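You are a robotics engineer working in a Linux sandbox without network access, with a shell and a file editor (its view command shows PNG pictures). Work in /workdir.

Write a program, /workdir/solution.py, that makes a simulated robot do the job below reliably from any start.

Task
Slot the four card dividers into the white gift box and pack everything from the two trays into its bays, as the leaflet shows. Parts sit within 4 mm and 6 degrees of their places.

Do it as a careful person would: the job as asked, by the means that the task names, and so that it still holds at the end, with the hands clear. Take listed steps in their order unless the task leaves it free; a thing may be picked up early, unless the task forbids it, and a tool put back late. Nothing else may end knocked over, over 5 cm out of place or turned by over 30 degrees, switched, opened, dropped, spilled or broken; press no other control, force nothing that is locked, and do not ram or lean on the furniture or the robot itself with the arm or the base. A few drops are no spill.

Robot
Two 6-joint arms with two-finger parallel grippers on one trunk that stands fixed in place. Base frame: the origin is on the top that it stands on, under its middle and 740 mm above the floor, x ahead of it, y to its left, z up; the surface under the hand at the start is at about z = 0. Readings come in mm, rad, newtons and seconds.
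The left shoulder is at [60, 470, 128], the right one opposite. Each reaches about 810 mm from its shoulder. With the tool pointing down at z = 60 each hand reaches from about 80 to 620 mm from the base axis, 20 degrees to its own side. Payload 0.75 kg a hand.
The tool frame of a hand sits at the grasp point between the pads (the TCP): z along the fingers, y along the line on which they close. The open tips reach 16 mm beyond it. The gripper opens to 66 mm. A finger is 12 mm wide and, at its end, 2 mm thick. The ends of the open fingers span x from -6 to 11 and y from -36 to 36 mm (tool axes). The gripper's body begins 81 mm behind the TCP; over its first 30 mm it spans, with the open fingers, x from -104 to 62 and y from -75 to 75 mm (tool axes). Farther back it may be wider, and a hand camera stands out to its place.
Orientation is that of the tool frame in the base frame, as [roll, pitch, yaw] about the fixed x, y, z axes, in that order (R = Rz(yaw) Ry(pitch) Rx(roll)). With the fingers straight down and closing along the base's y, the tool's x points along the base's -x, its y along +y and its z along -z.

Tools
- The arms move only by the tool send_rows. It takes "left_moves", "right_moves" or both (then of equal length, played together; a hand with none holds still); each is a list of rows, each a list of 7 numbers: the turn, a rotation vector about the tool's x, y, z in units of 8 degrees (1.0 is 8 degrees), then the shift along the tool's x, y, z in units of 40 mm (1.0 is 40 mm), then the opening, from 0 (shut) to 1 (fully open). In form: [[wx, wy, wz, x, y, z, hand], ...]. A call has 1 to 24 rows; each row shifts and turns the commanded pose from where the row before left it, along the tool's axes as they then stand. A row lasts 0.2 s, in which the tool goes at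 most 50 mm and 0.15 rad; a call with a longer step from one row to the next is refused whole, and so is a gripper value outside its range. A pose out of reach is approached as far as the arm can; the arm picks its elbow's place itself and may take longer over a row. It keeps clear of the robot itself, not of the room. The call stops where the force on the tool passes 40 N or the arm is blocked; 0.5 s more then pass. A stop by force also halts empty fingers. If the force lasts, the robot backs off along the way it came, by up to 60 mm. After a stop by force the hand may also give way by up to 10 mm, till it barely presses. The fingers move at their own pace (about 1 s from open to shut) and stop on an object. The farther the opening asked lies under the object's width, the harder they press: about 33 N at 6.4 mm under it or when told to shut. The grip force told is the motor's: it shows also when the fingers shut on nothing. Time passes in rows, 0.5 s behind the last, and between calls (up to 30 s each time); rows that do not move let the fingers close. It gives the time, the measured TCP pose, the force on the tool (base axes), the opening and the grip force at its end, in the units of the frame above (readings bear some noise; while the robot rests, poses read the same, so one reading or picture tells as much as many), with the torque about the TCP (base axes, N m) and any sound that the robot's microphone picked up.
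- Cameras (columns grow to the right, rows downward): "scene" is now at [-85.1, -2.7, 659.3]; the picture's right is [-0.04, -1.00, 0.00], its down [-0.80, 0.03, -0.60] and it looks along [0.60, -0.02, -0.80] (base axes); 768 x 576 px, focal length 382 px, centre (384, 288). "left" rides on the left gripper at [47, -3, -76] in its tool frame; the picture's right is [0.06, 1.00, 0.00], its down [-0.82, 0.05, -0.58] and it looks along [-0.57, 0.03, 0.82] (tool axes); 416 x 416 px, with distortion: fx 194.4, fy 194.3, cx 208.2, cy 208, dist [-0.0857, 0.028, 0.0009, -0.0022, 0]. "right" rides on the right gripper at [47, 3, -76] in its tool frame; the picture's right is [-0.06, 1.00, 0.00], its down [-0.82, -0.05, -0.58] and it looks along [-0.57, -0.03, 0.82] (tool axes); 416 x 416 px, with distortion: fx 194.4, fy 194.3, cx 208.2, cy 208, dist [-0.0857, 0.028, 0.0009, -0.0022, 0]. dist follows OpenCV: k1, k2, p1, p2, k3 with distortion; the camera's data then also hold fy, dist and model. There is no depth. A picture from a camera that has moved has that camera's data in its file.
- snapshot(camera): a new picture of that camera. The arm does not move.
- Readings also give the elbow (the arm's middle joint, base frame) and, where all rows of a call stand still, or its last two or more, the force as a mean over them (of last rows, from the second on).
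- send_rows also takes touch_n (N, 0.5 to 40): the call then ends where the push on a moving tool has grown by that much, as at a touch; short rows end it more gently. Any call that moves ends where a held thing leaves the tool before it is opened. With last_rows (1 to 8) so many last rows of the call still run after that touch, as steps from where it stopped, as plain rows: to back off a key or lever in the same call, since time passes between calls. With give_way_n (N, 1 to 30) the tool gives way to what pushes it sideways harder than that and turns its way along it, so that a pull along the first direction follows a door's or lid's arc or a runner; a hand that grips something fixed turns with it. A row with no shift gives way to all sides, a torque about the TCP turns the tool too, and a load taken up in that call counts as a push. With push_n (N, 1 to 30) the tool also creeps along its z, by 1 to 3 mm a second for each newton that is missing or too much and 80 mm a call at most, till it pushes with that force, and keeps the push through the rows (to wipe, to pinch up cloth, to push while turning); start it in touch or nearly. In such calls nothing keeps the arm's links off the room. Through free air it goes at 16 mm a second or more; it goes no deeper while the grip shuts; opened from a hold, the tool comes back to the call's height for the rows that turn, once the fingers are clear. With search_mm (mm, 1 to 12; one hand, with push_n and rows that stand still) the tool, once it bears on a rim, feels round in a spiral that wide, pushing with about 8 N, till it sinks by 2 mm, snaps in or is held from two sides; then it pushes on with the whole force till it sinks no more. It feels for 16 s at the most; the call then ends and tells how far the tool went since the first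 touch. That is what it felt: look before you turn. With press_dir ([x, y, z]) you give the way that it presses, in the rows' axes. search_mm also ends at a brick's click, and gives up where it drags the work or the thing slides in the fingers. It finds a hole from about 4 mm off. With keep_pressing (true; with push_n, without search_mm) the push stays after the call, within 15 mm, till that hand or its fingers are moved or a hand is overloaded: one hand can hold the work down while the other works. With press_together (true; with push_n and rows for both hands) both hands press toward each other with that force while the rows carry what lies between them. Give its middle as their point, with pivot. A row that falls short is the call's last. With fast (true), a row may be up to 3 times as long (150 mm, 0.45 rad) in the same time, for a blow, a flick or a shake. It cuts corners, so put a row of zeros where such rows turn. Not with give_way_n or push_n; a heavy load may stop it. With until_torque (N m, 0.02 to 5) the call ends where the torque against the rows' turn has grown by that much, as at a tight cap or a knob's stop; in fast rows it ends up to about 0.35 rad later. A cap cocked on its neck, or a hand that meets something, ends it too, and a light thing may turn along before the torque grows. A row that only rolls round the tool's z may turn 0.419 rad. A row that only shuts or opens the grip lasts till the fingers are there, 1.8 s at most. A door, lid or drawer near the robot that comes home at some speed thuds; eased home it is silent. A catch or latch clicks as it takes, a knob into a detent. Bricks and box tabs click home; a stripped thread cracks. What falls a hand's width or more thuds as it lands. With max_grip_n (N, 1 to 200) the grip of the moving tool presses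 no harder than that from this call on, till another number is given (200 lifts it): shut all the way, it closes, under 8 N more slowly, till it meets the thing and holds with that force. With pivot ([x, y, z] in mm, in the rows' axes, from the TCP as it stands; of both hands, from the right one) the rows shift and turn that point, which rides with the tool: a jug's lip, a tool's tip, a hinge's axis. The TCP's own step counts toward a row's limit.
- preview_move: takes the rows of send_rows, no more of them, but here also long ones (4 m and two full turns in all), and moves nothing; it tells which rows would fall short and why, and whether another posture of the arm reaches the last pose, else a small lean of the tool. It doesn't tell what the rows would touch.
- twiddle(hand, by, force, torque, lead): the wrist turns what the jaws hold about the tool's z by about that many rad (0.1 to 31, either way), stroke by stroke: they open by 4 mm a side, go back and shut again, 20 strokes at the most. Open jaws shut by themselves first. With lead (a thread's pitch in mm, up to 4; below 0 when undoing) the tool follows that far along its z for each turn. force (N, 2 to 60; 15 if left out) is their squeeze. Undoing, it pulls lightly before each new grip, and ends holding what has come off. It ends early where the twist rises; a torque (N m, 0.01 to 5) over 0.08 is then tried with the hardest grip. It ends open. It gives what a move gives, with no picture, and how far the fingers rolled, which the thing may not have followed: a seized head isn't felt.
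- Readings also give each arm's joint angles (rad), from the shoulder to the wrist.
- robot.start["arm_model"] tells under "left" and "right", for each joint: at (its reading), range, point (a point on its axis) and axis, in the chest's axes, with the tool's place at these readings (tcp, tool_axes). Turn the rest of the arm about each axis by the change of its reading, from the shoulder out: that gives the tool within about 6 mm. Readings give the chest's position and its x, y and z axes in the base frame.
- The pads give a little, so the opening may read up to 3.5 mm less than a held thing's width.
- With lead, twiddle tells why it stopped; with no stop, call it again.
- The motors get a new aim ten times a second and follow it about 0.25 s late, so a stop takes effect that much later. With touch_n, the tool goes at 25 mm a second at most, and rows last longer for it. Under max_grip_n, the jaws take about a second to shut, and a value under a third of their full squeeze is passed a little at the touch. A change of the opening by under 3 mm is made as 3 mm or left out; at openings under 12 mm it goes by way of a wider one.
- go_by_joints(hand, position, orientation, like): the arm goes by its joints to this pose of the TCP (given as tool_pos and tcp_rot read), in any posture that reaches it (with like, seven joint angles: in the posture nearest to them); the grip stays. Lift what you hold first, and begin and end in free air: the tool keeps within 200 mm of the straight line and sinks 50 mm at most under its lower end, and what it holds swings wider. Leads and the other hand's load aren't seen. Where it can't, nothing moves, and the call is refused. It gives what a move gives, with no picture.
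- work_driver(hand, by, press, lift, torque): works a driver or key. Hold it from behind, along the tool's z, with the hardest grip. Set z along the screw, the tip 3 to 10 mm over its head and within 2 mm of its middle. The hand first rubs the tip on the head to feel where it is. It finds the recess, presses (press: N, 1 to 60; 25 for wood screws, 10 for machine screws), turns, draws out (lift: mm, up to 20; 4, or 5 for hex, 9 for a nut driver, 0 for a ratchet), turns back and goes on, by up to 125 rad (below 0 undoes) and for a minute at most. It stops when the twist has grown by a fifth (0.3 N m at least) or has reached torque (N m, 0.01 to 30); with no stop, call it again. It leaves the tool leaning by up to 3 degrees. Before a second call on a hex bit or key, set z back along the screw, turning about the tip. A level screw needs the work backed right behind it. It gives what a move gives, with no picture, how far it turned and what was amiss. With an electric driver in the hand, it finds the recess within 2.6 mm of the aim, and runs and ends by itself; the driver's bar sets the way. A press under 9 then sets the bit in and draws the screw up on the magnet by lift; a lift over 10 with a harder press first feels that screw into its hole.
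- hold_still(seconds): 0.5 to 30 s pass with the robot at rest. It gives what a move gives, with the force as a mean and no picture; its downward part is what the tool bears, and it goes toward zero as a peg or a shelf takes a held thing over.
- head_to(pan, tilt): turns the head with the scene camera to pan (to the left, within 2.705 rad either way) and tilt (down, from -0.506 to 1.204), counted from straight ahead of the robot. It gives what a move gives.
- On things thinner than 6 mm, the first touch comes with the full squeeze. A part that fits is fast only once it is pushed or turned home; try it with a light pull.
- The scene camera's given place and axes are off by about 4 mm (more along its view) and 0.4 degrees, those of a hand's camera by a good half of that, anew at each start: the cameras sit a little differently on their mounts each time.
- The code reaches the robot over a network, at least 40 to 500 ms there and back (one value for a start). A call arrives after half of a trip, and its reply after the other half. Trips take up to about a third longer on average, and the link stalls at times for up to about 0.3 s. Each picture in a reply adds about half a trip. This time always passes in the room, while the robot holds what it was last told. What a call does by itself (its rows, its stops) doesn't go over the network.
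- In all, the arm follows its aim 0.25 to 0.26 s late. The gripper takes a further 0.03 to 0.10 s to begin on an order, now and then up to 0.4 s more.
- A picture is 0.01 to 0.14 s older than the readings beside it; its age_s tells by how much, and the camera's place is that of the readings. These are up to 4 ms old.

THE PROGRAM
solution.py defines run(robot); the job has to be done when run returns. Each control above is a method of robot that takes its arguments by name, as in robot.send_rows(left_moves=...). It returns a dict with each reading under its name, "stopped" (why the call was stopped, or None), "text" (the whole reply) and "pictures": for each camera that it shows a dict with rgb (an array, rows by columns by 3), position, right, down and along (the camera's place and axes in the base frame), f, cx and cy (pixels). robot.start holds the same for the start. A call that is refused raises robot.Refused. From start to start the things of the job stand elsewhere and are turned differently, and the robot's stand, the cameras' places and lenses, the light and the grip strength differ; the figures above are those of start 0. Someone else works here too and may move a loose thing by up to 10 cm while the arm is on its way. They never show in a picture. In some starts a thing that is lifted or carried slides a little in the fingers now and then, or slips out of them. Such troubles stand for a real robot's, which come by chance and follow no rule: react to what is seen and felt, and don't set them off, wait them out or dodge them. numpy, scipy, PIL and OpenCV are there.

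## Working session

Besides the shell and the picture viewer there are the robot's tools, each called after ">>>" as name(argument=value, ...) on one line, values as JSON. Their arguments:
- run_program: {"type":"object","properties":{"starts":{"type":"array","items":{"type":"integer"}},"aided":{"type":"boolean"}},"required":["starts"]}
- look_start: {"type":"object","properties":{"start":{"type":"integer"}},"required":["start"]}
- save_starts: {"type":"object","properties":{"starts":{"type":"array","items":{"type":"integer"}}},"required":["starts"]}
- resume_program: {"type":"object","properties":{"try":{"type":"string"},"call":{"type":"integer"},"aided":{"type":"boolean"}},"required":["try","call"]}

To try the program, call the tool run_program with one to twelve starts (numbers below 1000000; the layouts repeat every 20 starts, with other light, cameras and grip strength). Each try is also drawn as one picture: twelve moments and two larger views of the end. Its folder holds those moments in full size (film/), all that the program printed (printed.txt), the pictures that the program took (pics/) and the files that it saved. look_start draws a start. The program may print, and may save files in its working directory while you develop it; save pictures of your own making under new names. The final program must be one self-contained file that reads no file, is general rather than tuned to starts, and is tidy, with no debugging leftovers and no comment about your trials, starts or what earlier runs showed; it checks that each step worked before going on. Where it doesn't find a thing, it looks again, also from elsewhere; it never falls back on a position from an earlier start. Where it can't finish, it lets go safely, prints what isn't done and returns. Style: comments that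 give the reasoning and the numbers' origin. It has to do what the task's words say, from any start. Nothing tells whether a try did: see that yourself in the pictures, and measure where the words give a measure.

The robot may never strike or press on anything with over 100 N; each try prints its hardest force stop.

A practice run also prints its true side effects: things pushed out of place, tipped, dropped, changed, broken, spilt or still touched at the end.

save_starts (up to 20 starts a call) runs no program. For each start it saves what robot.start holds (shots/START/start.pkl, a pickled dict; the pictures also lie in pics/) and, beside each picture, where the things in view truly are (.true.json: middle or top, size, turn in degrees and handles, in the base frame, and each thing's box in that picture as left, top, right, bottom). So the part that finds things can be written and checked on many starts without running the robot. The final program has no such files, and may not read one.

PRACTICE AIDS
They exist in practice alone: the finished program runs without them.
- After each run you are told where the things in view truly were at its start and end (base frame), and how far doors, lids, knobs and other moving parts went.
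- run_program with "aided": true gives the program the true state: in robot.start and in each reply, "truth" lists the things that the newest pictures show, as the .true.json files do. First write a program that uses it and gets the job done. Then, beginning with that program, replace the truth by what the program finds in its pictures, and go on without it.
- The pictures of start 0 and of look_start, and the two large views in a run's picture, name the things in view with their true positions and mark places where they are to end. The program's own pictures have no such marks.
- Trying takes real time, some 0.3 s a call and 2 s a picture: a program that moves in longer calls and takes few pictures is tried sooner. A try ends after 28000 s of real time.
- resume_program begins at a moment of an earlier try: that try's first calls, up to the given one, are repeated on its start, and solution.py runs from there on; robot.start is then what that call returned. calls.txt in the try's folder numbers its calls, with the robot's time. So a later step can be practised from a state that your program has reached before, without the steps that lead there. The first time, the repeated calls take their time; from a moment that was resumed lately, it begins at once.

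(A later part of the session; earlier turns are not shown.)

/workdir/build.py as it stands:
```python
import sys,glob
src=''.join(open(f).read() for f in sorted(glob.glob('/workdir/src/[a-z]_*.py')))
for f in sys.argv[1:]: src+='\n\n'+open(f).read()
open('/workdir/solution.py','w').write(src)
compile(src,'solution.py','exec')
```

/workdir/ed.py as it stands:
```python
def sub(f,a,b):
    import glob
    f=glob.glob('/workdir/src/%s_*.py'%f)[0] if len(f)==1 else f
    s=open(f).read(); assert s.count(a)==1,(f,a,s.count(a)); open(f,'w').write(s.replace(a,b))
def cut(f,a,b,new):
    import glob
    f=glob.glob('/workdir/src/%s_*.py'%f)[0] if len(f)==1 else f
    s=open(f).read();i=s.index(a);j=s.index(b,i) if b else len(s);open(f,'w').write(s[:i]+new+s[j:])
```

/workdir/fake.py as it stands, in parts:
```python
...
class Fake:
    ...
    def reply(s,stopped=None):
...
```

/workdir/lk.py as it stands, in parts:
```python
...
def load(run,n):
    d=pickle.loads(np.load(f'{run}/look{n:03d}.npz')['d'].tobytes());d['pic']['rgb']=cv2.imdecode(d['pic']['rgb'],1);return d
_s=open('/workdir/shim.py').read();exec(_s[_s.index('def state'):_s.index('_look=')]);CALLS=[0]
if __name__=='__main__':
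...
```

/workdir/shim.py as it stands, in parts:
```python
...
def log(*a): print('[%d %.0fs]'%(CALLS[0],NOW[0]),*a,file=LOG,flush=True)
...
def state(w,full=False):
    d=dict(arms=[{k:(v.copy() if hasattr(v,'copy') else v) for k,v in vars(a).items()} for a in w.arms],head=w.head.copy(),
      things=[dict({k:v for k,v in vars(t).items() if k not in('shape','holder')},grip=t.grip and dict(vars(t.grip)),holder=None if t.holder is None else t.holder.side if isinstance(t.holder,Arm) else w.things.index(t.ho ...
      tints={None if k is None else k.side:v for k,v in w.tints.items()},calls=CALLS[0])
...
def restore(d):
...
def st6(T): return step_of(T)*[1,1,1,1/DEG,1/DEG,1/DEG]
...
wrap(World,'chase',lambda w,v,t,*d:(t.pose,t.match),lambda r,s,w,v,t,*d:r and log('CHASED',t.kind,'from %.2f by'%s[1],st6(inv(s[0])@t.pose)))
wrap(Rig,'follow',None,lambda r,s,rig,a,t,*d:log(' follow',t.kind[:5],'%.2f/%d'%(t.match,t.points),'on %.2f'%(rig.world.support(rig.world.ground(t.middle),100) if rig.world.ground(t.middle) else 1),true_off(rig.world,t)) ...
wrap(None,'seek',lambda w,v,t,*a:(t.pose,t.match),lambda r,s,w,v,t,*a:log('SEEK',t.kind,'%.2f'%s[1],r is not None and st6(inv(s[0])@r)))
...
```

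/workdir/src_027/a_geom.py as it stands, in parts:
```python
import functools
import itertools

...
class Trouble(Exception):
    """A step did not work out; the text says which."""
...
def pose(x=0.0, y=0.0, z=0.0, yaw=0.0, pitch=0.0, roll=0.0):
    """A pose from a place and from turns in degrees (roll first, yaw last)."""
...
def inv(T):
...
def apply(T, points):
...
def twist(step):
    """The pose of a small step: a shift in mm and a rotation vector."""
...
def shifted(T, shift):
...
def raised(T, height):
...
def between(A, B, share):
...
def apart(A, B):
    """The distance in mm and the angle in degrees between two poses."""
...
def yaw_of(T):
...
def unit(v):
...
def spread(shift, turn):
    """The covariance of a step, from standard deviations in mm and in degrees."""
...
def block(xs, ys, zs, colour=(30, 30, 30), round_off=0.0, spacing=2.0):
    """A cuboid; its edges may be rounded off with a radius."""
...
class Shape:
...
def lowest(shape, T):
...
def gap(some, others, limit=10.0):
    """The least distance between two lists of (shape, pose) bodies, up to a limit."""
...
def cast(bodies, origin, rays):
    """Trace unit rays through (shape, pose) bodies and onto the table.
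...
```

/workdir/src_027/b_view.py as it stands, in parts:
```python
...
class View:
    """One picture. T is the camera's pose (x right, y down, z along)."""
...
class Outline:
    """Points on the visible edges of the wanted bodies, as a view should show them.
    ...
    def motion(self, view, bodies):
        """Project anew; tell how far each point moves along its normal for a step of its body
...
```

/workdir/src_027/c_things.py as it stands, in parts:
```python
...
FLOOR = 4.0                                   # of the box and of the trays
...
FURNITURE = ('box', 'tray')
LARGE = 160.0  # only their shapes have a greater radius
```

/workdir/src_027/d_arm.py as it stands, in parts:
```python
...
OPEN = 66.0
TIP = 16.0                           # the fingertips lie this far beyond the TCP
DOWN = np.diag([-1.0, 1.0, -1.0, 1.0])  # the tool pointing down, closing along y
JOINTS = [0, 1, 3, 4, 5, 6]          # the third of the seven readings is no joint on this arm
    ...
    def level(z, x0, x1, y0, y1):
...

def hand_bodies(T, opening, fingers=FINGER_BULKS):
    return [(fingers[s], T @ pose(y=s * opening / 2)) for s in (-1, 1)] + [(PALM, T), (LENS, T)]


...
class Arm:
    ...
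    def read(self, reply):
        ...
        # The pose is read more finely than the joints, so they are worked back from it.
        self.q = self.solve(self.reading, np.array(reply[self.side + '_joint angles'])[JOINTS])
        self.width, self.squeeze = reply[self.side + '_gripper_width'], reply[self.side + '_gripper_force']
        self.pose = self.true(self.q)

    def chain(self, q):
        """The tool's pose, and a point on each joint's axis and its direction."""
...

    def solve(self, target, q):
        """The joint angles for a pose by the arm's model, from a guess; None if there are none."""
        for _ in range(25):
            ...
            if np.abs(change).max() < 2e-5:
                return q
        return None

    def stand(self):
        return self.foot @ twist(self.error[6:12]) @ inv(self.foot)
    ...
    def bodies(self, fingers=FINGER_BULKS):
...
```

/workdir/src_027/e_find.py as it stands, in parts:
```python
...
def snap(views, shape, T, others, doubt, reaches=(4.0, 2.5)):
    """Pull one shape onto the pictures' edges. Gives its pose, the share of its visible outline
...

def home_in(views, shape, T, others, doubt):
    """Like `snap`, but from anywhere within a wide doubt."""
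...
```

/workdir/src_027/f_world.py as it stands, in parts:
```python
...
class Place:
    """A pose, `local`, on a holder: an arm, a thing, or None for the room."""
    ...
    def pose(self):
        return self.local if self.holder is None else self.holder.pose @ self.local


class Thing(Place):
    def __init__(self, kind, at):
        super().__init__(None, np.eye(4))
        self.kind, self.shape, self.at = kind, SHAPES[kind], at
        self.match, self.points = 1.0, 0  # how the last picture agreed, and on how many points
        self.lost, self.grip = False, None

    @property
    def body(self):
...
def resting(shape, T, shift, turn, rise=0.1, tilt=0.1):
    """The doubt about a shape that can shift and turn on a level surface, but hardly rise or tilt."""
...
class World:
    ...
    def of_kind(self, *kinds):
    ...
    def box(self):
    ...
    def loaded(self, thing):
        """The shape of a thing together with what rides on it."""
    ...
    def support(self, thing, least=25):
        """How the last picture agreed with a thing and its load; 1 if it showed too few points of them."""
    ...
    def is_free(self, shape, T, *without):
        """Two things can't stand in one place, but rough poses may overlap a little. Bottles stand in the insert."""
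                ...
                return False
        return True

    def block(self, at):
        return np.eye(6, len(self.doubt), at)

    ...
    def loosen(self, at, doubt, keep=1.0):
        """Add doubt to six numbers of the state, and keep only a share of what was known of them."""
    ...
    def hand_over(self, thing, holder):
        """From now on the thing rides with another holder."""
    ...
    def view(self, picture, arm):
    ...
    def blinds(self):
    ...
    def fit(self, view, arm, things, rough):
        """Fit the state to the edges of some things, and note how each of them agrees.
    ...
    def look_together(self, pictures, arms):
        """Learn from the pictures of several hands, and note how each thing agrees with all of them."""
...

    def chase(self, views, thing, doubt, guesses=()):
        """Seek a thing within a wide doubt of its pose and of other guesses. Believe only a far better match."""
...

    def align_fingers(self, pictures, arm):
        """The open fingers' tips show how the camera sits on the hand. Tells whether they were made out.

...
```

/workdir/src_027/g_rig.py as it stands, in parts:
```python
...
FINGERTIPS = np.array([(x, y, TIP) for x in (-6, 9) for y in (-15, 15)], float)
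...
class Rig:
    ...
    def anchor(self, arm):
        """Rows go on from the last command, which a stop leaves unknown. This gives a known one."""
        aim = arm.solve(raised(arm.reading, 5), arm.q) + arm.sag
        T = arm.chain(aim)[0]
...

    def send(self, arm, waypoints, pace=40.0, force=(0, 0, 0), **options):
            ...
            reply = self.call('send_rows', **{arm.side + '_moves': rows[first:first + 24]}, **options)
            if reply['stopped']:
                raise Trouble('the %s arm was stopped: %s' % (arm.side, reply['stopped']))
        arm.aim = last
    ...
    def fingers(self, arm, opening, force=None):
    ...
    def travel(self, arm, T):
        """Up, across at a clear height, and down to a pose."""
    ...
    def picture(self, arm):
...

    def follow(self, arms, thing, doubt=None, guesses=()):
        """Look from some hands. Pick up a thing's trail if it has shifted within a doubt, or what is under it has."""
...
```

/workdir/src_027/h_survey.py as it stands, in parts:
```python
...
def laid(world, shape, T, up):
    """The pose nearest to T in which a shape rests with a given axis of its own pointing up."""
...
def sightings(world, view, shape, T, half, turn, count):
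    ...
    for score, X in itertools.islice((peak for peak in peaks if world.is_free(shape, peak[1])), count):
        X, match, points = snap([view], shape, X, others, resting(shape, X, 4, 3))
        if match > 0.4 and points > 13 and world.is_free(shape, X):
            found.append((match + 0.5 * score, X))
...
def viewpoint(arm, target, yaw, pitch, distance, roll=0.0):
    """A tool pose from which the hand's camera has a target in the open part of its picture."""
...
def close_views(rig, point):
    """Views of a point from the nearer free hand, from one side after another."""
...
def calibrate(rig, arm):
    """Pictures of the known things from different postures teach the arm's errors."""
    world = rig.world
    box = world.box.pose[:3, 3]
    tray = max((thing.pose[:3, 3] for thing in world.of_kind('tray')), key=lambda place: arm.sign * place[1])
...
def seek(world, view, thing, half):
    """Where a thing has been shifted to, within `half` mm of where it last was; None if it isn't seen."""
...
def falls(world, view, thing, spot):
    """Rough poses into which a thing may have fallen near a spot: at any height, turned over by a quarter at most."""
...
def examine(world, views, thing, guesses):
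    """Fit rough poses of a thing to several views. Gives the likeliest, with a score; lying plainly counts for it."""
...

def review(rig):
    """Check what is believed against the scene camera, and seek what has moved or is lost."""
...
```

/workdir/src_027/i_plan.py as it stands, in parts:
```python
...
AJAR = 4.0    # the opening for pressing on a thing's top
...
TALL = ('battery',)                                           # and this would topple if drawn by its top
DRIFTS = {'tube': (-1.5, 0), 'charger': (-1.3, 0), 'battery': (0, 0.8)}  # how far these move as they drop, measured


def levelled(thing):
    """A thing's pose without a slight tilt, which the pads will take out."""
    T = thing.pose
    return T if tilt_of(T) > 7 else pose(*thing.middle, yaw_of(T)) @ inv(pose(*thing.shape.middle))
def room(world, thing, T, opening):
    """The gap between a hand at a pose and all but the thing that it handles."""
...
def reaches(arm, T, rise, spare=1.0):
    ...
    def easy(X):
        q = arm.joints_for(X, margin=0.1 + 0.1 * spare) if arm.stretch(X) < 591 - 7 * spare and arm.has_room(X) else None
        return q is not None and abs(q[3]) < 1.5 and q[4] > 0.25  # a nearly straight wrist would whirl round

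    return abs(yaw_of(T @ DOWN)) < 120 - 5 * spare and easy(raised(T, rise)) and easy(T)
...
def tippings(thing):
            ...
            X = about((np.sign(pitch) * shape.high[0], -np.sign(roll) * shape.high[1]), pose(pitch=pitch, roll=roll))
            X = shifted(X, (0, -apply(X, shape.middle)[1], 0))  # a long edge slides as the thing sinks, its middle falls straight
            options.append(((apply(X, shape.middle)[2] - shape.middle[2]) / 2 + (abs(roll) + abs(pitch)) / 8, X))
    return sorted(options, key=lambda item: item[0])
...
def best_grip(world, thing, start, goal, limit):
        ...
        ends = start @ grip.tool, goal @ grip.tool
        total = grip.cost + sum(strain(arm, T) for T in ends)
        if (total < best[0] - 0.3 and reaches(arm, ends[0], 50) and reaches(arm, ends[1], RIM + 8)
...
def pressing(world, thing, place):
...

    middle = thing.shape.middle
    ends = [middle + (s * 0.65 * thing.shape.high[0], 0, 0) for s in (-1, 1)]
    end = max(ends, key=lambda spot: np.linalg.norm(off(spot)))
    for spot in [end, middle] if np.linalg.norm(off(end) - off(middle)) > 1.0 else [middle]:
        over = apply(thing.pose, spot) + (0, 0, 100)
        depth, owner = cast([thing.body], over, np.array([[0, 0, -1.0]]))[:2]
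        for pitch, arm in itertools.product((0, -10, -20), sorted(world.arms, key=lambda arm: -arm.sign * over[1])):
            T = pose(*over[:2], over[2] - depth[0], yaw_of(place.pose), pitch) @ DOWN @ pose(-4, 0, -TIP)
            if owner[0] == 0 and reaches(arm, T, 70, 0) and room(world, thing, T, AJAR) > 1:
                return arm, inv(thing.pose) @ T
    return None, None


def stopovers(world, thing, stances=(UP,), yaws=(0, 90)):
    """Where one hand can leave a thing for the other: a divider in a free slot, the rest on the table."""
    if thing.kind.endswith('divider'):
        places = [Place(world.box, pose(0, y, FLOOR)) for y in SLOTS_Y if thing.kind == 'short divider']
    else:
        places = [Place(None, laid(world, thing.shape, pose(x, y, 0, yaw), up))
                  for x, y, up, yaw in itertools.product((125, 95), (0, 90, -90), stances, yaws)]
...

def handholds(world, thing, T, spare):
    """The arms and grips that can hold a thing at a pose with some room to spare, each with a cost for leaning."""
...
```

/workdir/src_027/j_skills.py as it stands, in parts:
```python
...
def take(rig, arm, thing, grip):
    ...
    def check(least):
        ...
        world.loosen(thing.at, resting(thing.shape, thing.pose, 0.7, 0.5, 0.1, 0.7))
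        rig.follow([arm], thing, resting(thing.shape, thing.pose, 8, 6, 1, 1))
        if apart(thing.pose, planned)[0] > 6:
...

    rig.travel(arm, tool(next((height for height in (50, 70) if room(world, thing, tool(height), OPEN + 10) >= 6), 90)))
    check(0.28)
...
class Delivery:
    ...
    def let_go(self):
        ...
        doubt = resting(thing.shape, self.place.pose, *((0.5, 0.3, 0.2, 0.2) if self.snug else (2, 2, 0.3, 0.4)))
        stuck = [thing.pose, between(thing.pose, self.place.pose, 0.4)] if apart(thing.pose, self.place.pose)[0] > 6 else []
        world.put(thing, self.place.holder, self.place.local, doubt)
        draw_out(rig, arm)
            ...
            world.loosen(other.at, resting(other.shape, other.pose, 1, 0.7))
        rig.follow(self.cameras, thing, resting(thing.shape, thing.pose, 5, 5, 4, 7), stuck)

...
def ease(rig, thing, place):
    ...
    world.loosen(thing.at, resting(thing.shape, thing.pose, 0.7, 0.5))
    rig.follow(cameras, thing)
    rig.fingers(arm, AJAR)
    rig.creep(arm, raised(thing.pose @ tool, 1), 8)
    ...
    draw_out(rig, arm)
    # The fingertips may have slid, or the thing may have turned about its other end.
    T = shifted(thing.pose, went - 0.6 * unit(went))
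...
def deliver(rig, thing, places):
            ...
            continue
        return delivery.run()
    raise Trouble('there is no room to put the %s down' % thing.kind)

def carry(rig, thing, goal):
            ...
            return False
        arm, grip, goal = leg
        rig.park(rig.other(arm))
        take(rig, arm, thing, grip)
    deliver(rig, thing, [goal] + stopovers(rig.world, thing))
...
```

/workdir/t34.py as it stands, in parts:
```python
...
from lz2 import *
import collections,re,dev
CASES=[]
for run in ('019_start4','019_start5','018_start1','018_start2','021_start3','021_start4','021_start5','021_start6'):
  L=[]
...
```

```bash
cd /workdir && cat > e50.py <<'E'
from ed import *
# A
sub('i',"""            X = shifted(X, (0, -apply(X, shape.middle)[1], 0))  # a long edge slides as the thing sinks, its middle falls straight
""","")
sub('i',"""DRIFTS = {'tube': (-1.5, 0), 'charger': (-1.3, 0), 'battery': (0, 0.8)}  # how far these move as they drop, measured""",
"""DRIFTS = {'cable': (0, -1.5), 'battery': (0, 0.6)}            # how far these move as they drop, measured""")
# C: scatter
sub('e',"""def home_in(views, shape, T, others, doubt):""",'''def snap_about(views, shape, T, others, doubt, count):
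    """The best `snap` of several from all over a doubt: edges of other things close by may trap a single one."""
    steps = np.r_[np.zeros((1, 6)), np.random.default_rng(0).multivariate_normal(np.zeros(6), doubt, count - 1)]
    return max((snap(views, shape, T @ twist(step), others, doubt) for step in steps), key=lambda fit: fit[1])


def home_in(views, shape, T, others, doubt):''')
E
python3 e50.py; cat > t71.py <<'E'
from lk import *
def at(run,n):
    d=load('runs/'+run,n);w=restore(d['after']);arm=next((x for x in w.arms if x.side==d['arm']),None);return w,w.view(d['pic'],arm)
for run,n,y0,true in (('027_start23',136,105,(30.6,101.5,3)),('027_start22',204,105,(33.3,100,5))):
    w,v=at(run,n);t=min(w.of_kind('tube'),key=lambda t:abs(t.local[1,3]-y0));oth=w.bodies(t)+w.blinds();B=w.box.pose
    T=B@pose(33.25,104.9,4)
    for dd in ((3,3),(4,4),(5,5)):
      for c in (12,24,40):
        r=snap_about([v],t.shape,T,oth,resting(t.shape,T,*dd),c);print(dd,c,st6(inv(B)@r[0]),r[1:])
E
export OMP_NUM_THREADS=1 OPENBLAS_NUM_THREADS=1; python3 t71.py; sed -n 1,30p dev.py
```

```text
(3, 3) 12 [ 32.81 102.29   3.99  -0.08   0.08   3.54] (np.float64(0.627269293320753), 116)
(3, 3) 24 [ 31.16 102.15   3.86   0.08   0.06   3.43] (np.float64(0.8563092098334644), 113)
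(3, 3) 40 [ 31.18 102.15   4.02  -0.13  -0.1    3.5 ] (np.float64(0.8637146831600109), 114)
(4, 4) 12 [ 32.93 102.27   3.99  -0.08   0.09   3.51] (np.float64(0.6438647574649448), 112)
(4, 4) 24 [ 31.16 102.16   3.86   0.08   0.06   3.44] (np.float64(0.8501123047975107), 113)
(4, 4) 40 [ 31.12 102.13   4.14  -0.2   -0.07   3.51] (np.float64(0.8602066084635385), 113)
(5, 5) 12 [ 31.04 102.38   3.95  -0.06  -0.01   3.13] (np.float64(0.6115109850449477), 114)
(5, 5) 24 [ 31.16 102.15   3.86   0.08   0.06   3.45] (np.float64(0.854199671617352), 113)
(5, 5) 40 [ 31.11 102.14   4.14  -0.2   -0.07   3.48] (np.float64(0.8594718354597753), 113)
(3, 3) 12 [ 34.59 101.14   4.03  -0.09  -0.02   6.3 ] (np.float64(0.6632685021280633), 122)
(3, 3) 24 [ 34.57 101.13   3.87   0.07   0.05   6.89] (np.float64(0.7734805265083531), 102)
(3, 3) 40 [ 34.56 101.02   4.17  -0.22  -0.07   6.92] (np.float64(0.7912755962215592), 100)
(4, 4) 12 [ 34.82 101.03   4.01  -0.09  -0.03   6.42] (np.float64(0.6944302423322605), 127)
(4, 4) 24 [ 34.82 101.03   4.01  -0.09  -0.03   6.42] (np.float64(0.6944302423322605), 127)
(4, 4) 40 [ 34.64 100.92   4.04  -0.16  -0.1    6.88] (np.float64(0.8023005805488991), 89)
(5, 5) 12 [ 34.27 101.25   3.96  -0.07  -0.03   5.03] (np.float64(0.49935961122782624), 114)
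(5, 5) 24 [ 34.27 101.25   3.96  -0.07  -0.03   5.03] (np.float64(0.49935961122782624), 114)
(5, 5) 40 [ 34.65 100.94   4.04  -0.16  -0.11   6.85] (np.float64(0.8085348812679657), 90)
import glob,pickle,json,sys,time
from PIL import Image
exec(compile(''.join(open(f).read() for f in sorted(glob.glob('/workdir/src/[a-y]_*.py'))),'all','exec'))
open('/workdir/all','w').write(''.join(open(f).read() for f in sorted(glob.glob('/workdir/src/[a-y]_*.py'))))
np.set_printoptions(precision=2, suppress=True, linewidth=170)
def loadpic(path):
    d=json.load(open(path.replace('.png','.json'))); d['rgb']=np.array(Image.open(path).convert('RGB')); return d
def overlay(view,ol,good=None,scale=3,crop=None,rot=False):
    im=cv2.resize(view.rgb,None,fx=scale,fy=scale,interpolation=cv2.INTER_CUBIC)
    if ol is not None:
      for i,p in enumerate(getattr(ol,'uv',ol)):
        g=1 if good is None else good[i]
        cv2.circle(im,tuple(int(k) for k in np.round(((p+0.5)*scale-0.5)*16)),int(12),(0,220,0) if g>0.4 else (255,0,0),-1,cv2.LINE_AA,4)
    if crop: im=im[crop[1]*scale:crop[3]*scale,crop[0]*scale:crop[2]*scale]
    return im[::-1,::-1] if rot else im
def save(ims,cols,name='v/a.png'):
    h=max(i.shape[0] for i in ims);w=max(i.shape[1] for i in ims)
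    W=np.zeros((h*((len(ims)+cols-1)//cols),w*cols,3),np.uint8)
    for k,i in enumerate(ims): W[(k//cols)*h:(k//cols)*h+i.shape[0],(k%cols)*w:(k%cols)*w+i.shape[1]]=i
    Image.fromarray(W).save(name)
def toolpose(r,side):
    T=np.eye(4);T[:3,3]=r[side+'_tool_pos'];T[:3,:3]=Rotation.from_euler('xyz',r[side+'_tcp_rot']).as_matrix();return T
def ortho(view,T,xr,yr,z,res=0.5,grid=10,lab=20):
    xs=np.arange(xr[1],xr[0],-res)-res/2; ys=np.arange(yr[1],yr[0],-res)-res/2
    X,Y=np.meshgrid(xs,ys,indexing='ij'); uv=view.project(apply(T,np.stack([X,Y,X*0+z],-1))).astype(np.float32)
    im=cv2.remap(view.rgb,uv,None,cv2.INTER_CUBIC)
    if grid:
        for x in range(int(np.ceil(xr[0]/grid))*grid,int(xr[1])+1,grid):
            for y in range(int(np.ceil(yr[0]/grid))*grid,int(yr[1])+1,grid):
                r,c=int(round((xr[1]-x)/res)),int(round((yr[1]-y)/res)); im[max(r-1,0):r+1,max(c-1,0):c+1]=(255,0,0) if x%50 or y%50 else (0,0,255)
```

```bash
cd /workdir && head -5 runs/027_start20/calls.txt | cut -c1-200; grep -c "reach" runs/027_*/calls.txt; cat t69.py; cat x8.py | head -50; cat runs/029_start20/log.txt | tail -30 | cut -c1-200
```

```text
1 0.8 s go_by_joints
2 4.3 s send_rows
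3 5.1 s go_by_joints
4 9.0 s send_rows
5 9.1 s snapshot
runs/027_start20/calls.txt:0
runs/027_start21/calls.txt:0
runs/027_start22/calls.txt:0
runs/027_start23/calls.txt:0
runs/027_start24/calls.txt:0
runs/027_start25/calls.txt:0
runs/027_start26/calls.txt:0
runs/027_start27/calls.txt:0
runs/027_start28/calls.txt:0
runs/027_start29/calls.txt:0
from dev import *
from scipy.optimize import least_squares
P=pickle.load(open('keepout.pkl','rb'));print(len(P))
pts=[np.vstack([apply(X,s.frame) for s,X in hand_bodies(pose(x,y,z,yaw,pitch)@DOWN,OPEN)]) for _,x,y,z,yaw,pitch in P]
def gaps(M): return np.array([gap(hand_bodies(pose(x,y,z,yaw,pitch)@DOWN,OPEN),[(M,pose())],60) for _,x,y,z,yaw,pitch in P])
for x1,hw,h,x2 in ((30,25,150,-20),(28,20,150,-22),(25,25,145,-25),(30,30,160,-20)):
    g=gaps(Shape([block((-90,x1),(-hw,hw),(0,h),spacing=15),block((-120,x2),(-hw,hw),(h,700),spacing=15)]))
    print(x1,hw,h,x2,np.percentile(g,[0,5,25,50,75,95,100]),[P[i] for i in np.argsort(-g)[:5]])
np.set_printoptions(precision=2, suppress=True, linewidth=200)
def run(robot):
    rig=Rig(robot);out=open('log.txt','w')
    arm=rig.arms[1]
    rig.park(rig.other(arm))
    rig.travel(arm,pose(220,0,120)@DOWN)
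    A=arm.chain(arm.aim)[0]
    for y,yaw,pitch,z in itertools.product((0,25,45,60,75,-25,-45,-60,-75),(0,45),(-40,-24,-16,-8,0,16),(22,60,100)):
        poses=[A]+[pose(x,y,z,yaw,pitch)@DOWN for x in range(220,-1,-10)]
        rows=[[*map(float,s[3:]/(8*DEG)),*map(float,s[:3]/40),1] for s in (step_of(inv(a)@b) for a,b in zip(poses,poses[1:]))]
        try: r=robot.preview_move(**{arm.side+'_moves':rows});t=r['text']
        except robot.Refused as e: t='REFUSED %s'%e
        print(arm.side,y,yaw,pitch,z,repr(t),file=out,flush=True)
    rig.move(arm,[pose(150,0,60,0,-16)@DOWN])
    call=rig.call
    def c(*a,**k):
        r=call(*a,**k);print('REAL',[l for l in r['text'].split('\n') if l.split(':')[0] not in r],r['stopped'],list(r)[-6:],file=out,flush=True);return r
    rig.call=c
    for x in (120,70,150):
        rig.move(arm,[pose(x,0,60,0,-16)@DOWN],10);print('AT',x,arm.reading[:3,3],(arm.aim-arm.q)*1000,file=out,flush=True)
right -75 0 0 22 "right hand would fall short: row 17, 18, 19, 20, 21, 22, 23 (row 17: the arm would meet the robot's body; short by 5.0 mm and 0.0 rad; no clear posture reaches the last pose from her
right -75 0 0 60 "right hand would fall short: row 19, 20, 21, 22, 23 (row 19: the arm would meet the robot's body; short by 7.0 mm and 0.0 rad; no clear posture reaches the last pose from here; it do
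right -75 0 0 100 "right hand would fall short: row 21, 22, 23 (row 21: the arm would meet the robot's body; short by 4.0 mm and 0.0 rad; no clear posture reaches the last pose from here; it does with
right -75 0 16 22 "right hand would fall short: row 18, 19, 20, 21, 22, 23 (row 18: the arm would meet the robot's body; short by 9.0 mm and 0.0 rad; no clear posture reaches the last pose from here)"
right -75 0 16 60 "right hand would fall short: row 19, 20, 21, 22, 23 (row 19: the arm would meet the robot's body; short by 11.0 mm and 0.0 rad; no clear posture reaches the last pose from here; it 
right -75 0 16 100 "right hand would fall short: row 23 (row 23: the arm would meet the robot's body; short by 8.0 mm and 0.0 rad; no clear posture reaches the last pose from here; it does with the to
right -75 45 -40 22 "right hand would fall short: row 16, 17, 18, 19, 20, 21, 22, 23 (row 16: the arm would meet the robot's body; short by 6.0 mm and 0.0 rad; no clear posture reaches the last pose f
right -75 45 -40 60 "right hand would fall short: row 19, 20, 21, 22, 23 (row 19: the arm would meet the robot's body; short by 13.0 mm and 0.0 rad; no clear posture reaches the last pose from here; i
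right -75 45 -40 100 'every row is in reach'
right -75 45 -24 22 "right hand would fall short: row 16, 17, 18, 19, 20, 21, 22, 23 (row 16: the arm would meet the robot's body; short by 7.0 mm and 0.0 rad; no clear posture reaches the last pose f
right -75 45 -24 60 "right hand would fall short: row 19, 20, 21, 22, 23 (row 19: the arm would meet the robot's body; short by 10.0 mm and 0.0 rad; no clear posture reaches the last pose from here; i
right -75 45 -24 100 'every row is in reach'
right -75 45 -16 22 "right hand would fall short: row 16, 17, 18, 19, 20, 21, 22, 23 (row 16: the arm would meet the robot's body; short by 7.0 mm and 0.0 rad; no clear posture reaches the last pose f
right -75 45 -16 60 "right hand would fall short: row 19, 20, 21, 22, 23 (row 19: the arm would meet the robot's body; short by 10.0 mm and 0.0 rad; no clear posture reaches the last pose from here; i
right -75 45 -16 100 'every row is in reach'
right -75 45 -8 22 "right hand would fall short: row 16, 17, 18, 19, 20, 21, 22, 23 (row 16: the arm would meet the robot's body; short by 7.0 mm and 0.0 rad; no clear posture reaches the last pose fr
right -75 45 -8 60 "right hand would fall short: row 19, 20, 21, 22, 23 (row 19: the arm would meet the robot's body; short by 10.0 mm and 0.0 rad; no clear posture reaches the last pose from here; it
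right -75 45 -8 100 "right hand would fall short: row 21, 22, 23 (row 21: the arm would meet the robot's body; short by 13.0 mm and 0.0 rad; no clear posture reaches the last pose from here; it does w
right -75 45 0 22 "right hand would fall short: row 16, 17, 18, 19, 20, 21, 22, 23 (row 16: the arm would meet the robot's body; short by 7.0 mm and 0.0 rad; no clear posture reaches the last pose fro
right -75 45 0 60 "right hand would fall short: row 19, 20, 21, 22, 23 (row 19: the arm would meet the robot's body; short by 11.0 mm and 0.0 rad; no clear posture reaches the last pose from here; it 
right -75 45 0 100 "right hand would fall short: row 20, 21, 22, 23 (row 20: the arm would meet the robot's body; short by 5.0 mm and 0.0 rad; no clear posture reaches the last pose from here; it does
right -75 45 16 22 "right hand would fall short: row 16, 17, 18, 19, 20, 21, 22, 23 (row 16: the arm would meet the robot's body; short by 5.0 mm and 0.0 rad; no clear posture reaches the last pose fr
right -75 45 16 60 "right hand would fall short: row 19, 20, 21, 22, 23 (row 19: the arm would meet the robot's body; short by 13.0 mm and 0.0 rad; no clear posture reaches the last pose from here; it
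right -75 45 16 100 "right hand would fall short: row 20, 21, 22, 23 (row 20: the arm would meet the robot's body; short by 4.0 mm and 0.0 rad; no clear posture reaches the last pose from here; it doe
REAL [] None ["right joints allow a turn about the tool's z of", 'chest position', 'chest axes', 'head pan, tilt', 'truth', 'pictures']
AT 120 [120.    0.3  58.3] [  2.64 -45.59   0.6   -4.18   3.42   3.14]
REAL [] None ["right joints allow a turn about the tool's z of", 'chest position', 'chest axes', 'head pan, tilt', 'truth', 'pictures']
AT 70 [90.6  0.2 58. ] [ 46.36  -3.94 -23.6    0.16  22.83  39.85]
REAL [] None ["right joints allow a turn about the tool's z of", 'chest position', 'chest axes', 'head pan, tilt', 'truth', 'pictures']
AT 150 [167.5   2.6  73.6] [40.2  13.86 -7.07 -8.6  10.56 37.14]
```

```bash
cd /workdir && grep -h -i "out of reach" runs/028_start20/*.txt runs/029_start20/*.txt | head -3 | grep -o ".\{60\}out of reach.\{80\}"; export OMP_NUM_THREADS=1 OPENBLAS_NUM_THREADS=1; python3 t69.py
```

```text
er_force', 'right_joint angles', 'right_elbow', 'right hand out of reach, approached as far as the arm can', "right joints allow a turn about the tool's
er_force', 'right_joint angles', 'right_elbow', 'right hand out of reach, approached as far as the arm can', "right joints allow a turn about the tool's
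407
30 25 150 -20 [-29.9  -21.74 -16.83 -11.52  -5.01   4.34  16.53] [('right', 63.0, -60, 22, 0, 16), ('right', 63.0, 60, 22, 0, 16), ('right', 61.0, 60, 60, 0, 16), ('right', 61.0, -60, 60, 0, 16), ('right', 161.0, 75, 22, 0, -40)]
28 20 150 -22 [-28.08 -18.41 -14.39  -8.56  -1.71   7.    21.  ] [('right', 161.0, 75, 22, 0, -40), ('right', 61.0, -60, 60, 0, 16), ('right', 61.0, 60, 60, 0, 16), ('right', 63.0, -60, 22, 0, 16), ('right', 63.0, 60, 22, 0, 16)]
25 25 145 -25 [-24.93 -19.16 -13.93  -8.    -0.78   9.24  17.  ] [('right', 63.0, -60, 22, 0, 16), ('right', 61.0, -60, 60, 0, 16), ('right', 63.0, 60, 22, 0, 16), ('right', 61.0, 60, 60, 0, 16), ('right', 59.0, -75, 22, 0, 16)]
30 30 160 -20 [-29.93 -25.61 -19.37 -13.5   -5.97   4.24  14.26] [('right', 59.0, -75, 22, 0, 16), ('right', 58.0, 75, 22, 0, 16), ('right', 61.0, -60, 60, 0, 16), ('right', 63.0, -60, 22, 0, 16), ('right', 63.0, 60, 22, 0, 16)]
```

```bash
cd /workdir && cat > e51.py <<'E'
from ed import *
cut('e',"def snap_about(","def home_in(",'''def snaps(views, shape, T, others, doubt, count):
    """`snap` from several starts all over a doubt, since the edges of other things may trap a single one."""
    steps = np.r_[np.zeros((1, 6)), np.random.default_rng(0).multivariate_normal(np.zeros(6), doubt, count - 1)]
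    return [snap(views, shape, T @ twist(step), others, doubt) for step in steps]


''')
cut('f',"    def chase(","    def align_fingers(",'''    def chase(self, views, thing, doubt, perches=()):
        """Seek a thing within a wide doubt of its pose, or caught up near some perches. Believe only a far better match."""
        shape, others = self.loaded(thing), self.bodies(thing) + self.blinds()
        _, before, shown = snap(views, shape, thing.pose, others, spread(0.3, 0.2), [2.5])
        if before > (0.7 if perches else 0.6):
            return False
        # A slight tilt is more often a misfit than a thing that has caught on something.
        fits = [fit for fit in (home_in(views, shape, T, others, resting(shape, T, 5, 5, 4, 7)) for T in perches)
                if (apply(fit[0], shape.corners) - apply(thing.pose, shape.corners))[:, 2].max() > 5]
        fits += [home_in(views, shape, thing.pose, others, doubt)] + snaps(views, shape, thing.pose, others, doubt, 30)
        for T, match, points in sorted(fits, key=lambda fit: -fit[1]):
            sunk = thing.kind not in FURNITURE and lowest(shape, T) < self.level(shape, T) - 2.5
            better = match > max(0.4, before + 0.18) and points > max(25, 0.6 * shown)
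            if better and not sunk and self.is_free(thing.shape, T, thing):
                thing.local = thing.local @ inv(thing.pose) @ T
                self.loosen(thing.at, doubt / 16)
                return True
        return False

''')
sub('f',"""        self.lost, self.grip = False, None
""","""        self.lost, self.grip = False, None
        self.tried = collections.Counter()  # grips and stopovers, so that one that keeps failing is given up
""")
sub('a',"import functools\n","import collections\nimport functools\n")
cut('g',"    def follow(",None,'''    def follow(self, arms, thing, doubt=None, perches=(), least=0.0):
        """Look from some hands. Pick up a thing's trail if it has shifted within a doubt, or what is under it has.

        The thing counts as lost if its match stays under `least`. Gives the views.
        """
        world, pictures = self.world, [self.picture(arm) for arm in arms]
        views, ground = world.look_together(pictures, arms), world.ground(thing.middle)
        if ground and world.support(ground, 100) < 0.45:
            if world.chase(views, ground, resting(ground.shape, ground.pose, 12, 3)):
                views = world.look_together(pictures, arms)
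            if world.support(ground, 100) < 0.28:
                raise Trouble('the %s is not where it was' % ground.kind)
        if doubt is not None and world.chase(views, thing, doubt, perches):
            views = world.look_together(pictures, arms)
        if world.support(thing) < least:
            thing.lost = True
            raise Trouble('the %s is not where it should be' % thing.kind)
        return views
''')
sub('g',"""            if reply['stopped']:
                raise Trouble('the %s arm was stopped: %s' % (arm.side, reply['stopped']))""",
"""            if reply['stopped'] or 'out of reach' in reply['text']:
                raise Trouble('the %s arm was stopped: %s' % (arm.side, reply['stopped'] or 'out of reach'))""")
sub('g',"arm.solve(raised(arm.reading, 5), arm.q) + arm.sag","arm.solve(raised(arm.reading, 5), arm.q, arm.q) + arm.sag")
sub('d',"""        self.q = self.solve(self.reading, np.array(reply[self.side + '_joint angles'])[JOINTS])
""","""        rough = np.array(reply[self.side + '_joint angles'])[JOINTS]
        self.q = self.solve(self.reading, rough, rough)
""")
sub('d','''    def solve(self, target, q):
        """The joint angles for a pose by the arm's model, from a guess; None if there are none."""''',
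'''    def solve(self, target, q, otherwise=None):
        """The joint angles for a pose by the arm's model, from a guess, if there are any."""''')
sub('d',"""                return q
        return None

    def stand""","""                return q
        return otherwise

    def stand""")
sub('d',"""

def hand_bodies(""","""# The foot and the mast of the scene camera, between the arms. The robot keeps its hands off them, as preview_move tells.
MAST = Shape([block((-90, 30), (-30, 30), (0, 160), spacing=15), block((-120, -20), (-30, 30), (160, 700), spacing=15)])


def hand_bodies(""")
sub('i',"""        return q is not None and abs(q[3]) < 1.5 and q[4] > 0.25  # a nearly straight wrist would whirl round
""","""        if q is None or abs(q[3]) > 1.5 or q[4] < 0.25:  # a nearly straight wrist would whirl round
            return False
        return X[0, 3] > 220 or gap(hand_bodies(arm.chain(q)[0], OPEN), [(MAST, pose())]) > 2 + 6 * spare
""")
# sightings
sub('h',"""        X, match, points = snap([view], shape, X, others, resting(shape, X, 4, 3))
""","""        fits = snaps([view], shape, X, others, resting(shape, X, 4, 3), 8 if shape.radius > LARGE else 1)
        X, match, points = max(fits, key=lambda fit: fit[1])
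""")
cut('h',"    world = rig.world\n    sighted =","def review(",'''    world, found = rig.world, []
    sighted = [T for T in (seek(world, overview, thing, half) for half in (120, 330)) if T is not None]
    for T in [thing.pose] + sighted[-1:]:
        spot = apply(T, thing.shape.middle) * (1, 1, 0)
        views = list(close_views(rig, spot))
        found.append(examine(world, views, thing, sighted + [thing.pose]))
        if found[-1][0] < 0.75:
            found.append(examine(world, views, thing, [X for view in views for X in falls(world, view, thing, spot)]))
        if found[-1][0] >= 0.75:
            break
    best = max(found, key=lambda item: item[0])[1]
    if best is None:
        raise Trouble('the %s cannot be found' % thing.kind)
    world.stand(thing, best, resting(thing.shape, best, 1.5, 1.5, 1, 1.5))


''')
# take
cut('j',"        rig.follow([arm], thing, resting(thing.shape, thing.pose, 8, 6, 1, 1))","    rig.travel(arm, tool(next(",'''        rig.follow([arm], thing, resting(thing.shape, thing.pose, 8, 6, 1, 1), least=least)
        if apart(thing.pose, planned)[0] > 6:
            world.hand_over(thing, None)  # it stays where it was seen, even if its tray has moved too
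            raise Trouble('the %s has moved' % thing.kind)

''')
sub('j',"""        stuck = [thing.pose, between(thing.pose, self.place.pose, 0.4)] if apart(thing.pose, self.place.pose)[0] > 6 else []
""","""        perches = [between(thing.pose, self.place.pose, share) for share in (0, 0.4, 1)]
""")
sub('j',"resting(thing.shape, thing.pose, 5, 5, 4, 7), stuck)","resting(thing.shape, thing.pose, 4, 4, 0.3, 0.4), perches, 0.25)")
sub('j',"""    rig.follow(cameras, thing)
    rig.fingers(arm, AJAR)""","""    rig.follow(cameras, thing, least=0.25)
    rig.fingers(arm, AJAR)""")
cut('j',"    # The fingertips may have slid","    return True\n\n\ndef deliver",'''    # The fingertips may have slid, the thing may have turned about its other end, or it may still be caught up.
    drawn = shifted(thing.pose, went - 0.6 * unit(went))
    off = inv(place.pose) @ drawn
    T = place.pose @ pose(*off[:2, 3], 0, yaw_of(off))
    world.stand(thing, T, resting(thing.shape, T, 1.5, 1.5, 0.3, 0.4))
    world.loosen(world.box.at, spread((1, 1, 0), (0, 0, 0.4)))
    rig.follow(cameras, thing, resting(thing.shape, T, 4, 4, 0.3, 0.4), [drawn, place.pose], 0.25)
''')
sub('j',"""        arm, grip, goal = leg
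""","""        arm, grip, goal = leg
        thing.tried[arm, grip] += 1
""")
sub('j',"""        return delivery.run()
""","""        thing.tried[place.spot] += 1
        return delivery.run()
""")
sub('f',"""        return self.local if self.holder is None else self.holder.pose @ self.local
""","""        return self.local if self.holder is None else self.holder.pose @ self.local

    @property
    def spot(self):
        return tuple(self.local[:2, 3].round())
""")
sub('i',"total = grip.cost + sum(strain(arm, T) for T in ends)","total = grip.cost + sum(strain(arm, T) for T in ends) + 1.5 * max(0, thing.tried[arm, grip] - 1)")
cut('i',"        places = [Place(None, laid(world, thing.shape, pose(x, y, 0, yaw), up))","def handholds(",'''        places = [Place(None, laid(world, thing.shape, pose(*spot, 0, yaw), up))
                  for spot, up, yaw in itertools.product(SPARE_SPOTS, stances, yaws)]
    return [place for place in places if max(apart(place.pose, thing.pose)) > 15 and thing.tried[place.spot] < 3
            and gap([(thing.shape, raised(place.pose, 1))], world.bodies(thing), 30) > (0.3 if place.holder else 20)]


''')
sub('i',"""

def levelled(""","""SPARE_SPOTS = [(135, 0), (115, 0), (95, 0), (115, 75), (115, -75), (95, 75), (95, -75)]  # bare table that both hands reach


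def levelled(""")
cut('i',"    middle = thing.shape.middle\n    ends =","def stopovers(",'''    middle = thing.shape.middle
    ends = [middle + (s * 0.65 * thing.shape.high[0], 0, 0) for s in (-1, 1)]
    end = max(ends, key=lambda spot: np.linalg.norm(off(spot)))
    spots = [end, middle] if np.linalg.norm(off(end) - off(middle)) > 1.0 else [middle]
    # A tube would only roll under the fingers at its round end, and roll back.
    for spot in [middle + (10, 0, 0)] if thing.kind == 'tube' else spots:
        over = apply(thing.pose, spot) + (0, 0, 100)
        depth, owner = cast([thing.body], over, np.array([[0, 0, -1.0]]))[:2]
        arms = sorted(world.arms, key=lambda arm: -arm.sign * over[1])
        for roll, pitch, arm in itertools.product((0, 8, -8), (0, -10, -20), arms):
            T = pose(*over[:2], over[2] - depth[0], yaw_of(place.pose), pitch, roll) @ DOWN @ pose(-4, 0, -TIP)
            if owner[0] == 0 and reaches(arm, T, 70, 0) and room(world, thing, T, AJAR) > 1:
                return arm, inv(thing.pose) @ T
    return None, None


''')
sub('/workdir/shim.py',"if k not in('shape','holder')}","if k not in('shape','holder','tried')}")
sub('/workdir/shim.py',"lambda r,s,rig,a,t,*d:log(' follow'","lambda r,s,rig,a,t,*d,**k:log(' follow'")
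E
python3 e51.py && python3 build.py shim.py && cat > t72.py <<'E'
from lk import *
def cp(run,n):
    d,done=pickle.load(open('runs/%s/cp%02d.pkl'%(run,n),'rb'));w=restore(d);return w,[w.things[i] for i in done]
st=pickle.load(open('shots/0/start.pkl','rb'))
if __name__=='__main__':
  for run in sys.argv[1].split(','):
    for n in map(int,sys.argv[2:]):
        w,done=cp(run,n);kind,x,y,z=PACKING[n];place=Place(w.box,pose(x,y,FLOOR+z))
        thing=min((t for t in w.of_kind(kind) if t not in done),key=lambda t:apart(t.pose,w.box.pose)[0])
        arm,grip,stop=route(w,thing,place)
        if stop is not place: continue
        target=raised(place.pose,36);T=target@grip.tool;free=w.arms[arm is w.arms[0]]
        working=hand_bodies(T,grip.width)+hand_bodies(raised(T,60),grip.width);bodies=[(thing.shape,target)]+w.bodies(thing)+working[:4]
        def info(a,X,b):
            v=View(st['pictures'][a.side]);v.T=X@a.mount;o=Outline(v,b,[0]);D=o.motion(v,b)[0][:,:3] if len(o.uv) else np.zeros((0,3));return len(D),D.T@D
        own=info(arm,T,bodies)[1];out=[]
        for yaw,pitch in itertools.product((30,60,90),(-25,-45)):
            for distance in range(220,460,30):
                X=viewpoint(free,apply(target,thing.shape.middle),-free.sign*yaw,pitch,distance);hand=hand_bodies(X,OPEN)
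                if reaches(free,X,0) and apply(X,FINGERTIPS)[:,2].min()>105 and gap(hand,working,30)>=30:
                    k,I=info(free,X,bodies+hand);out.append('%d/%d/%d:%d z%.0f m%.0f'%(yaw,-pitch,distance,k,I[2,2],np.linalg.eigvalsh(I+own)[0]));break
        print(run[-2:],kind,arm.side,'own',np.diag(own).round(),' | '.join(out))
E
export OMP_NUM_THREADS=1 OPENBLAS_NUM_THREADS=1; python3 t72.py 027_start21,027_start22,027_start23,027_start24,027_start26,027_start27,027_start28,027_start29 3;  python3 t72.py 027_start26 0 4 6 8 9 12 14 16 18
```

```text
21 long divider left own [785.   1.   2.] 30/25/310:156 z30 m13 | 30/45/250:190 z97 m35 | 60/25/310:143 z17 m10 | 60/45/250:153 z77 m29 | 90/25/280:205 z1 m1 | 90/45/220:242 z6 m2
22 long divider left own [811.   1.   2.] 30/25/310:158 z30 m14 | 30/45/250:192 z97 m35 | 60/25/310:134 z18 m9 | 60/45/220:184 z136 m75 | 90/25/280:199 z1 m2 | 90/45/220:164 z8 m3
23 long divider left own [780.   0.   2.] 30/25/310:165 z31 m12 | 30/45/250:180 z97 m35 | 60/25/280:165 z21 m17 | 60/45/250:158 z96 m53 | 90/25/250:199 z2 m0 | 90/45/220:155 z12 m2
24 long divider left own [807.   1.   2.] 30/25/310:158 z29 m13 | 30/45/250:183 z97 m38 | 60/25/310:142 z14 m7 | 60/45/220:166 z122 m67 | 90/25/280:187 z1 m1 | 90/45/220:152 z11 m2
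26 long divider left own [816.   1.   2.] 30/25/310:159 z30 m14 | 30/45/250:183 z98 m35 | 60/25/310:143 z16 m10 | 60/45/220:171 z128 m67 | 90/25/280:203 z1 m1 | 90/45/220:191 z7 m1
27 long divider left own [799.   1.   2.] 30/25/310:154 z30 m12 | 30/45/250:198 z94 m34 | 60/25/310:146 z22 m13 | 60/45/250:168 z87 m34 | 90/25/280:144 z3 m4 | 90/45/220:155 z34 m15
28 long divider left own [796.   1.   2.] 30/25/310:157 z30 m14 | 30/45/250:187 z95 m36 | 60/25/310:138 z17 m9 | 60/45/250:166 z91 m44 | 90/25/280:200 z1 m1 | 90/45/220:211 z7 m2
29 long divider left own [795.   1.   2.] 30/25/310:163 z30 m14 | 30/45/250:193 z95 m37 | 60/25/310:145 z19 m11 | 60/45/220:195 z144 m78 | 90/25/280:178 z1 m2 | 90/45/220:152 z9 m4
26 charger left own [ 95. 207.  31.] 30/25/340:16 z1 m14 | 60/25/340:17 z2 m15 | 60/45/280:13 z5 m17 | 90/25/310:20 z2 m16 | 90/45/250:10 z2 m16
26 dental kit right own [423. 483.  35.] 30/25/370:46 z3 m35 | 30/45/250:73 z28 m57 | 60/25/370:52 z5 m37 | 60/45/280:78 z28 m58 | 90/25/310:62 z11 m42 | 90/45/250:91 z45 m74
26 cable left own [282. 495. 137.] 30/25/370:42 z3 m24 | 30/45/250:39 z16 m30 | 60/25/340:33 z3 m25 | 60/45/250:46 z15 m34 | 90/25/310:38 z4 m29 | 90/45/250:58 z17 m41
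26 towel right own [406. 551. 135.] 30/25/370:30 z2 m96 | 30/45/250:80 z30 m114 | 60/25/340:41 z4 m98 | 60/45/280:58 z18 m108 | 90/25/310:48 z6 m100 | 90/45/250:73 z30 m120
26 bottle right own [133. 197.  27.] 60/25/340:44 z2 m9 | 60/45/280:74 z12 m17 | 90/25/310:54 z3 m11 | 90/45/250:82 z16 m24
```

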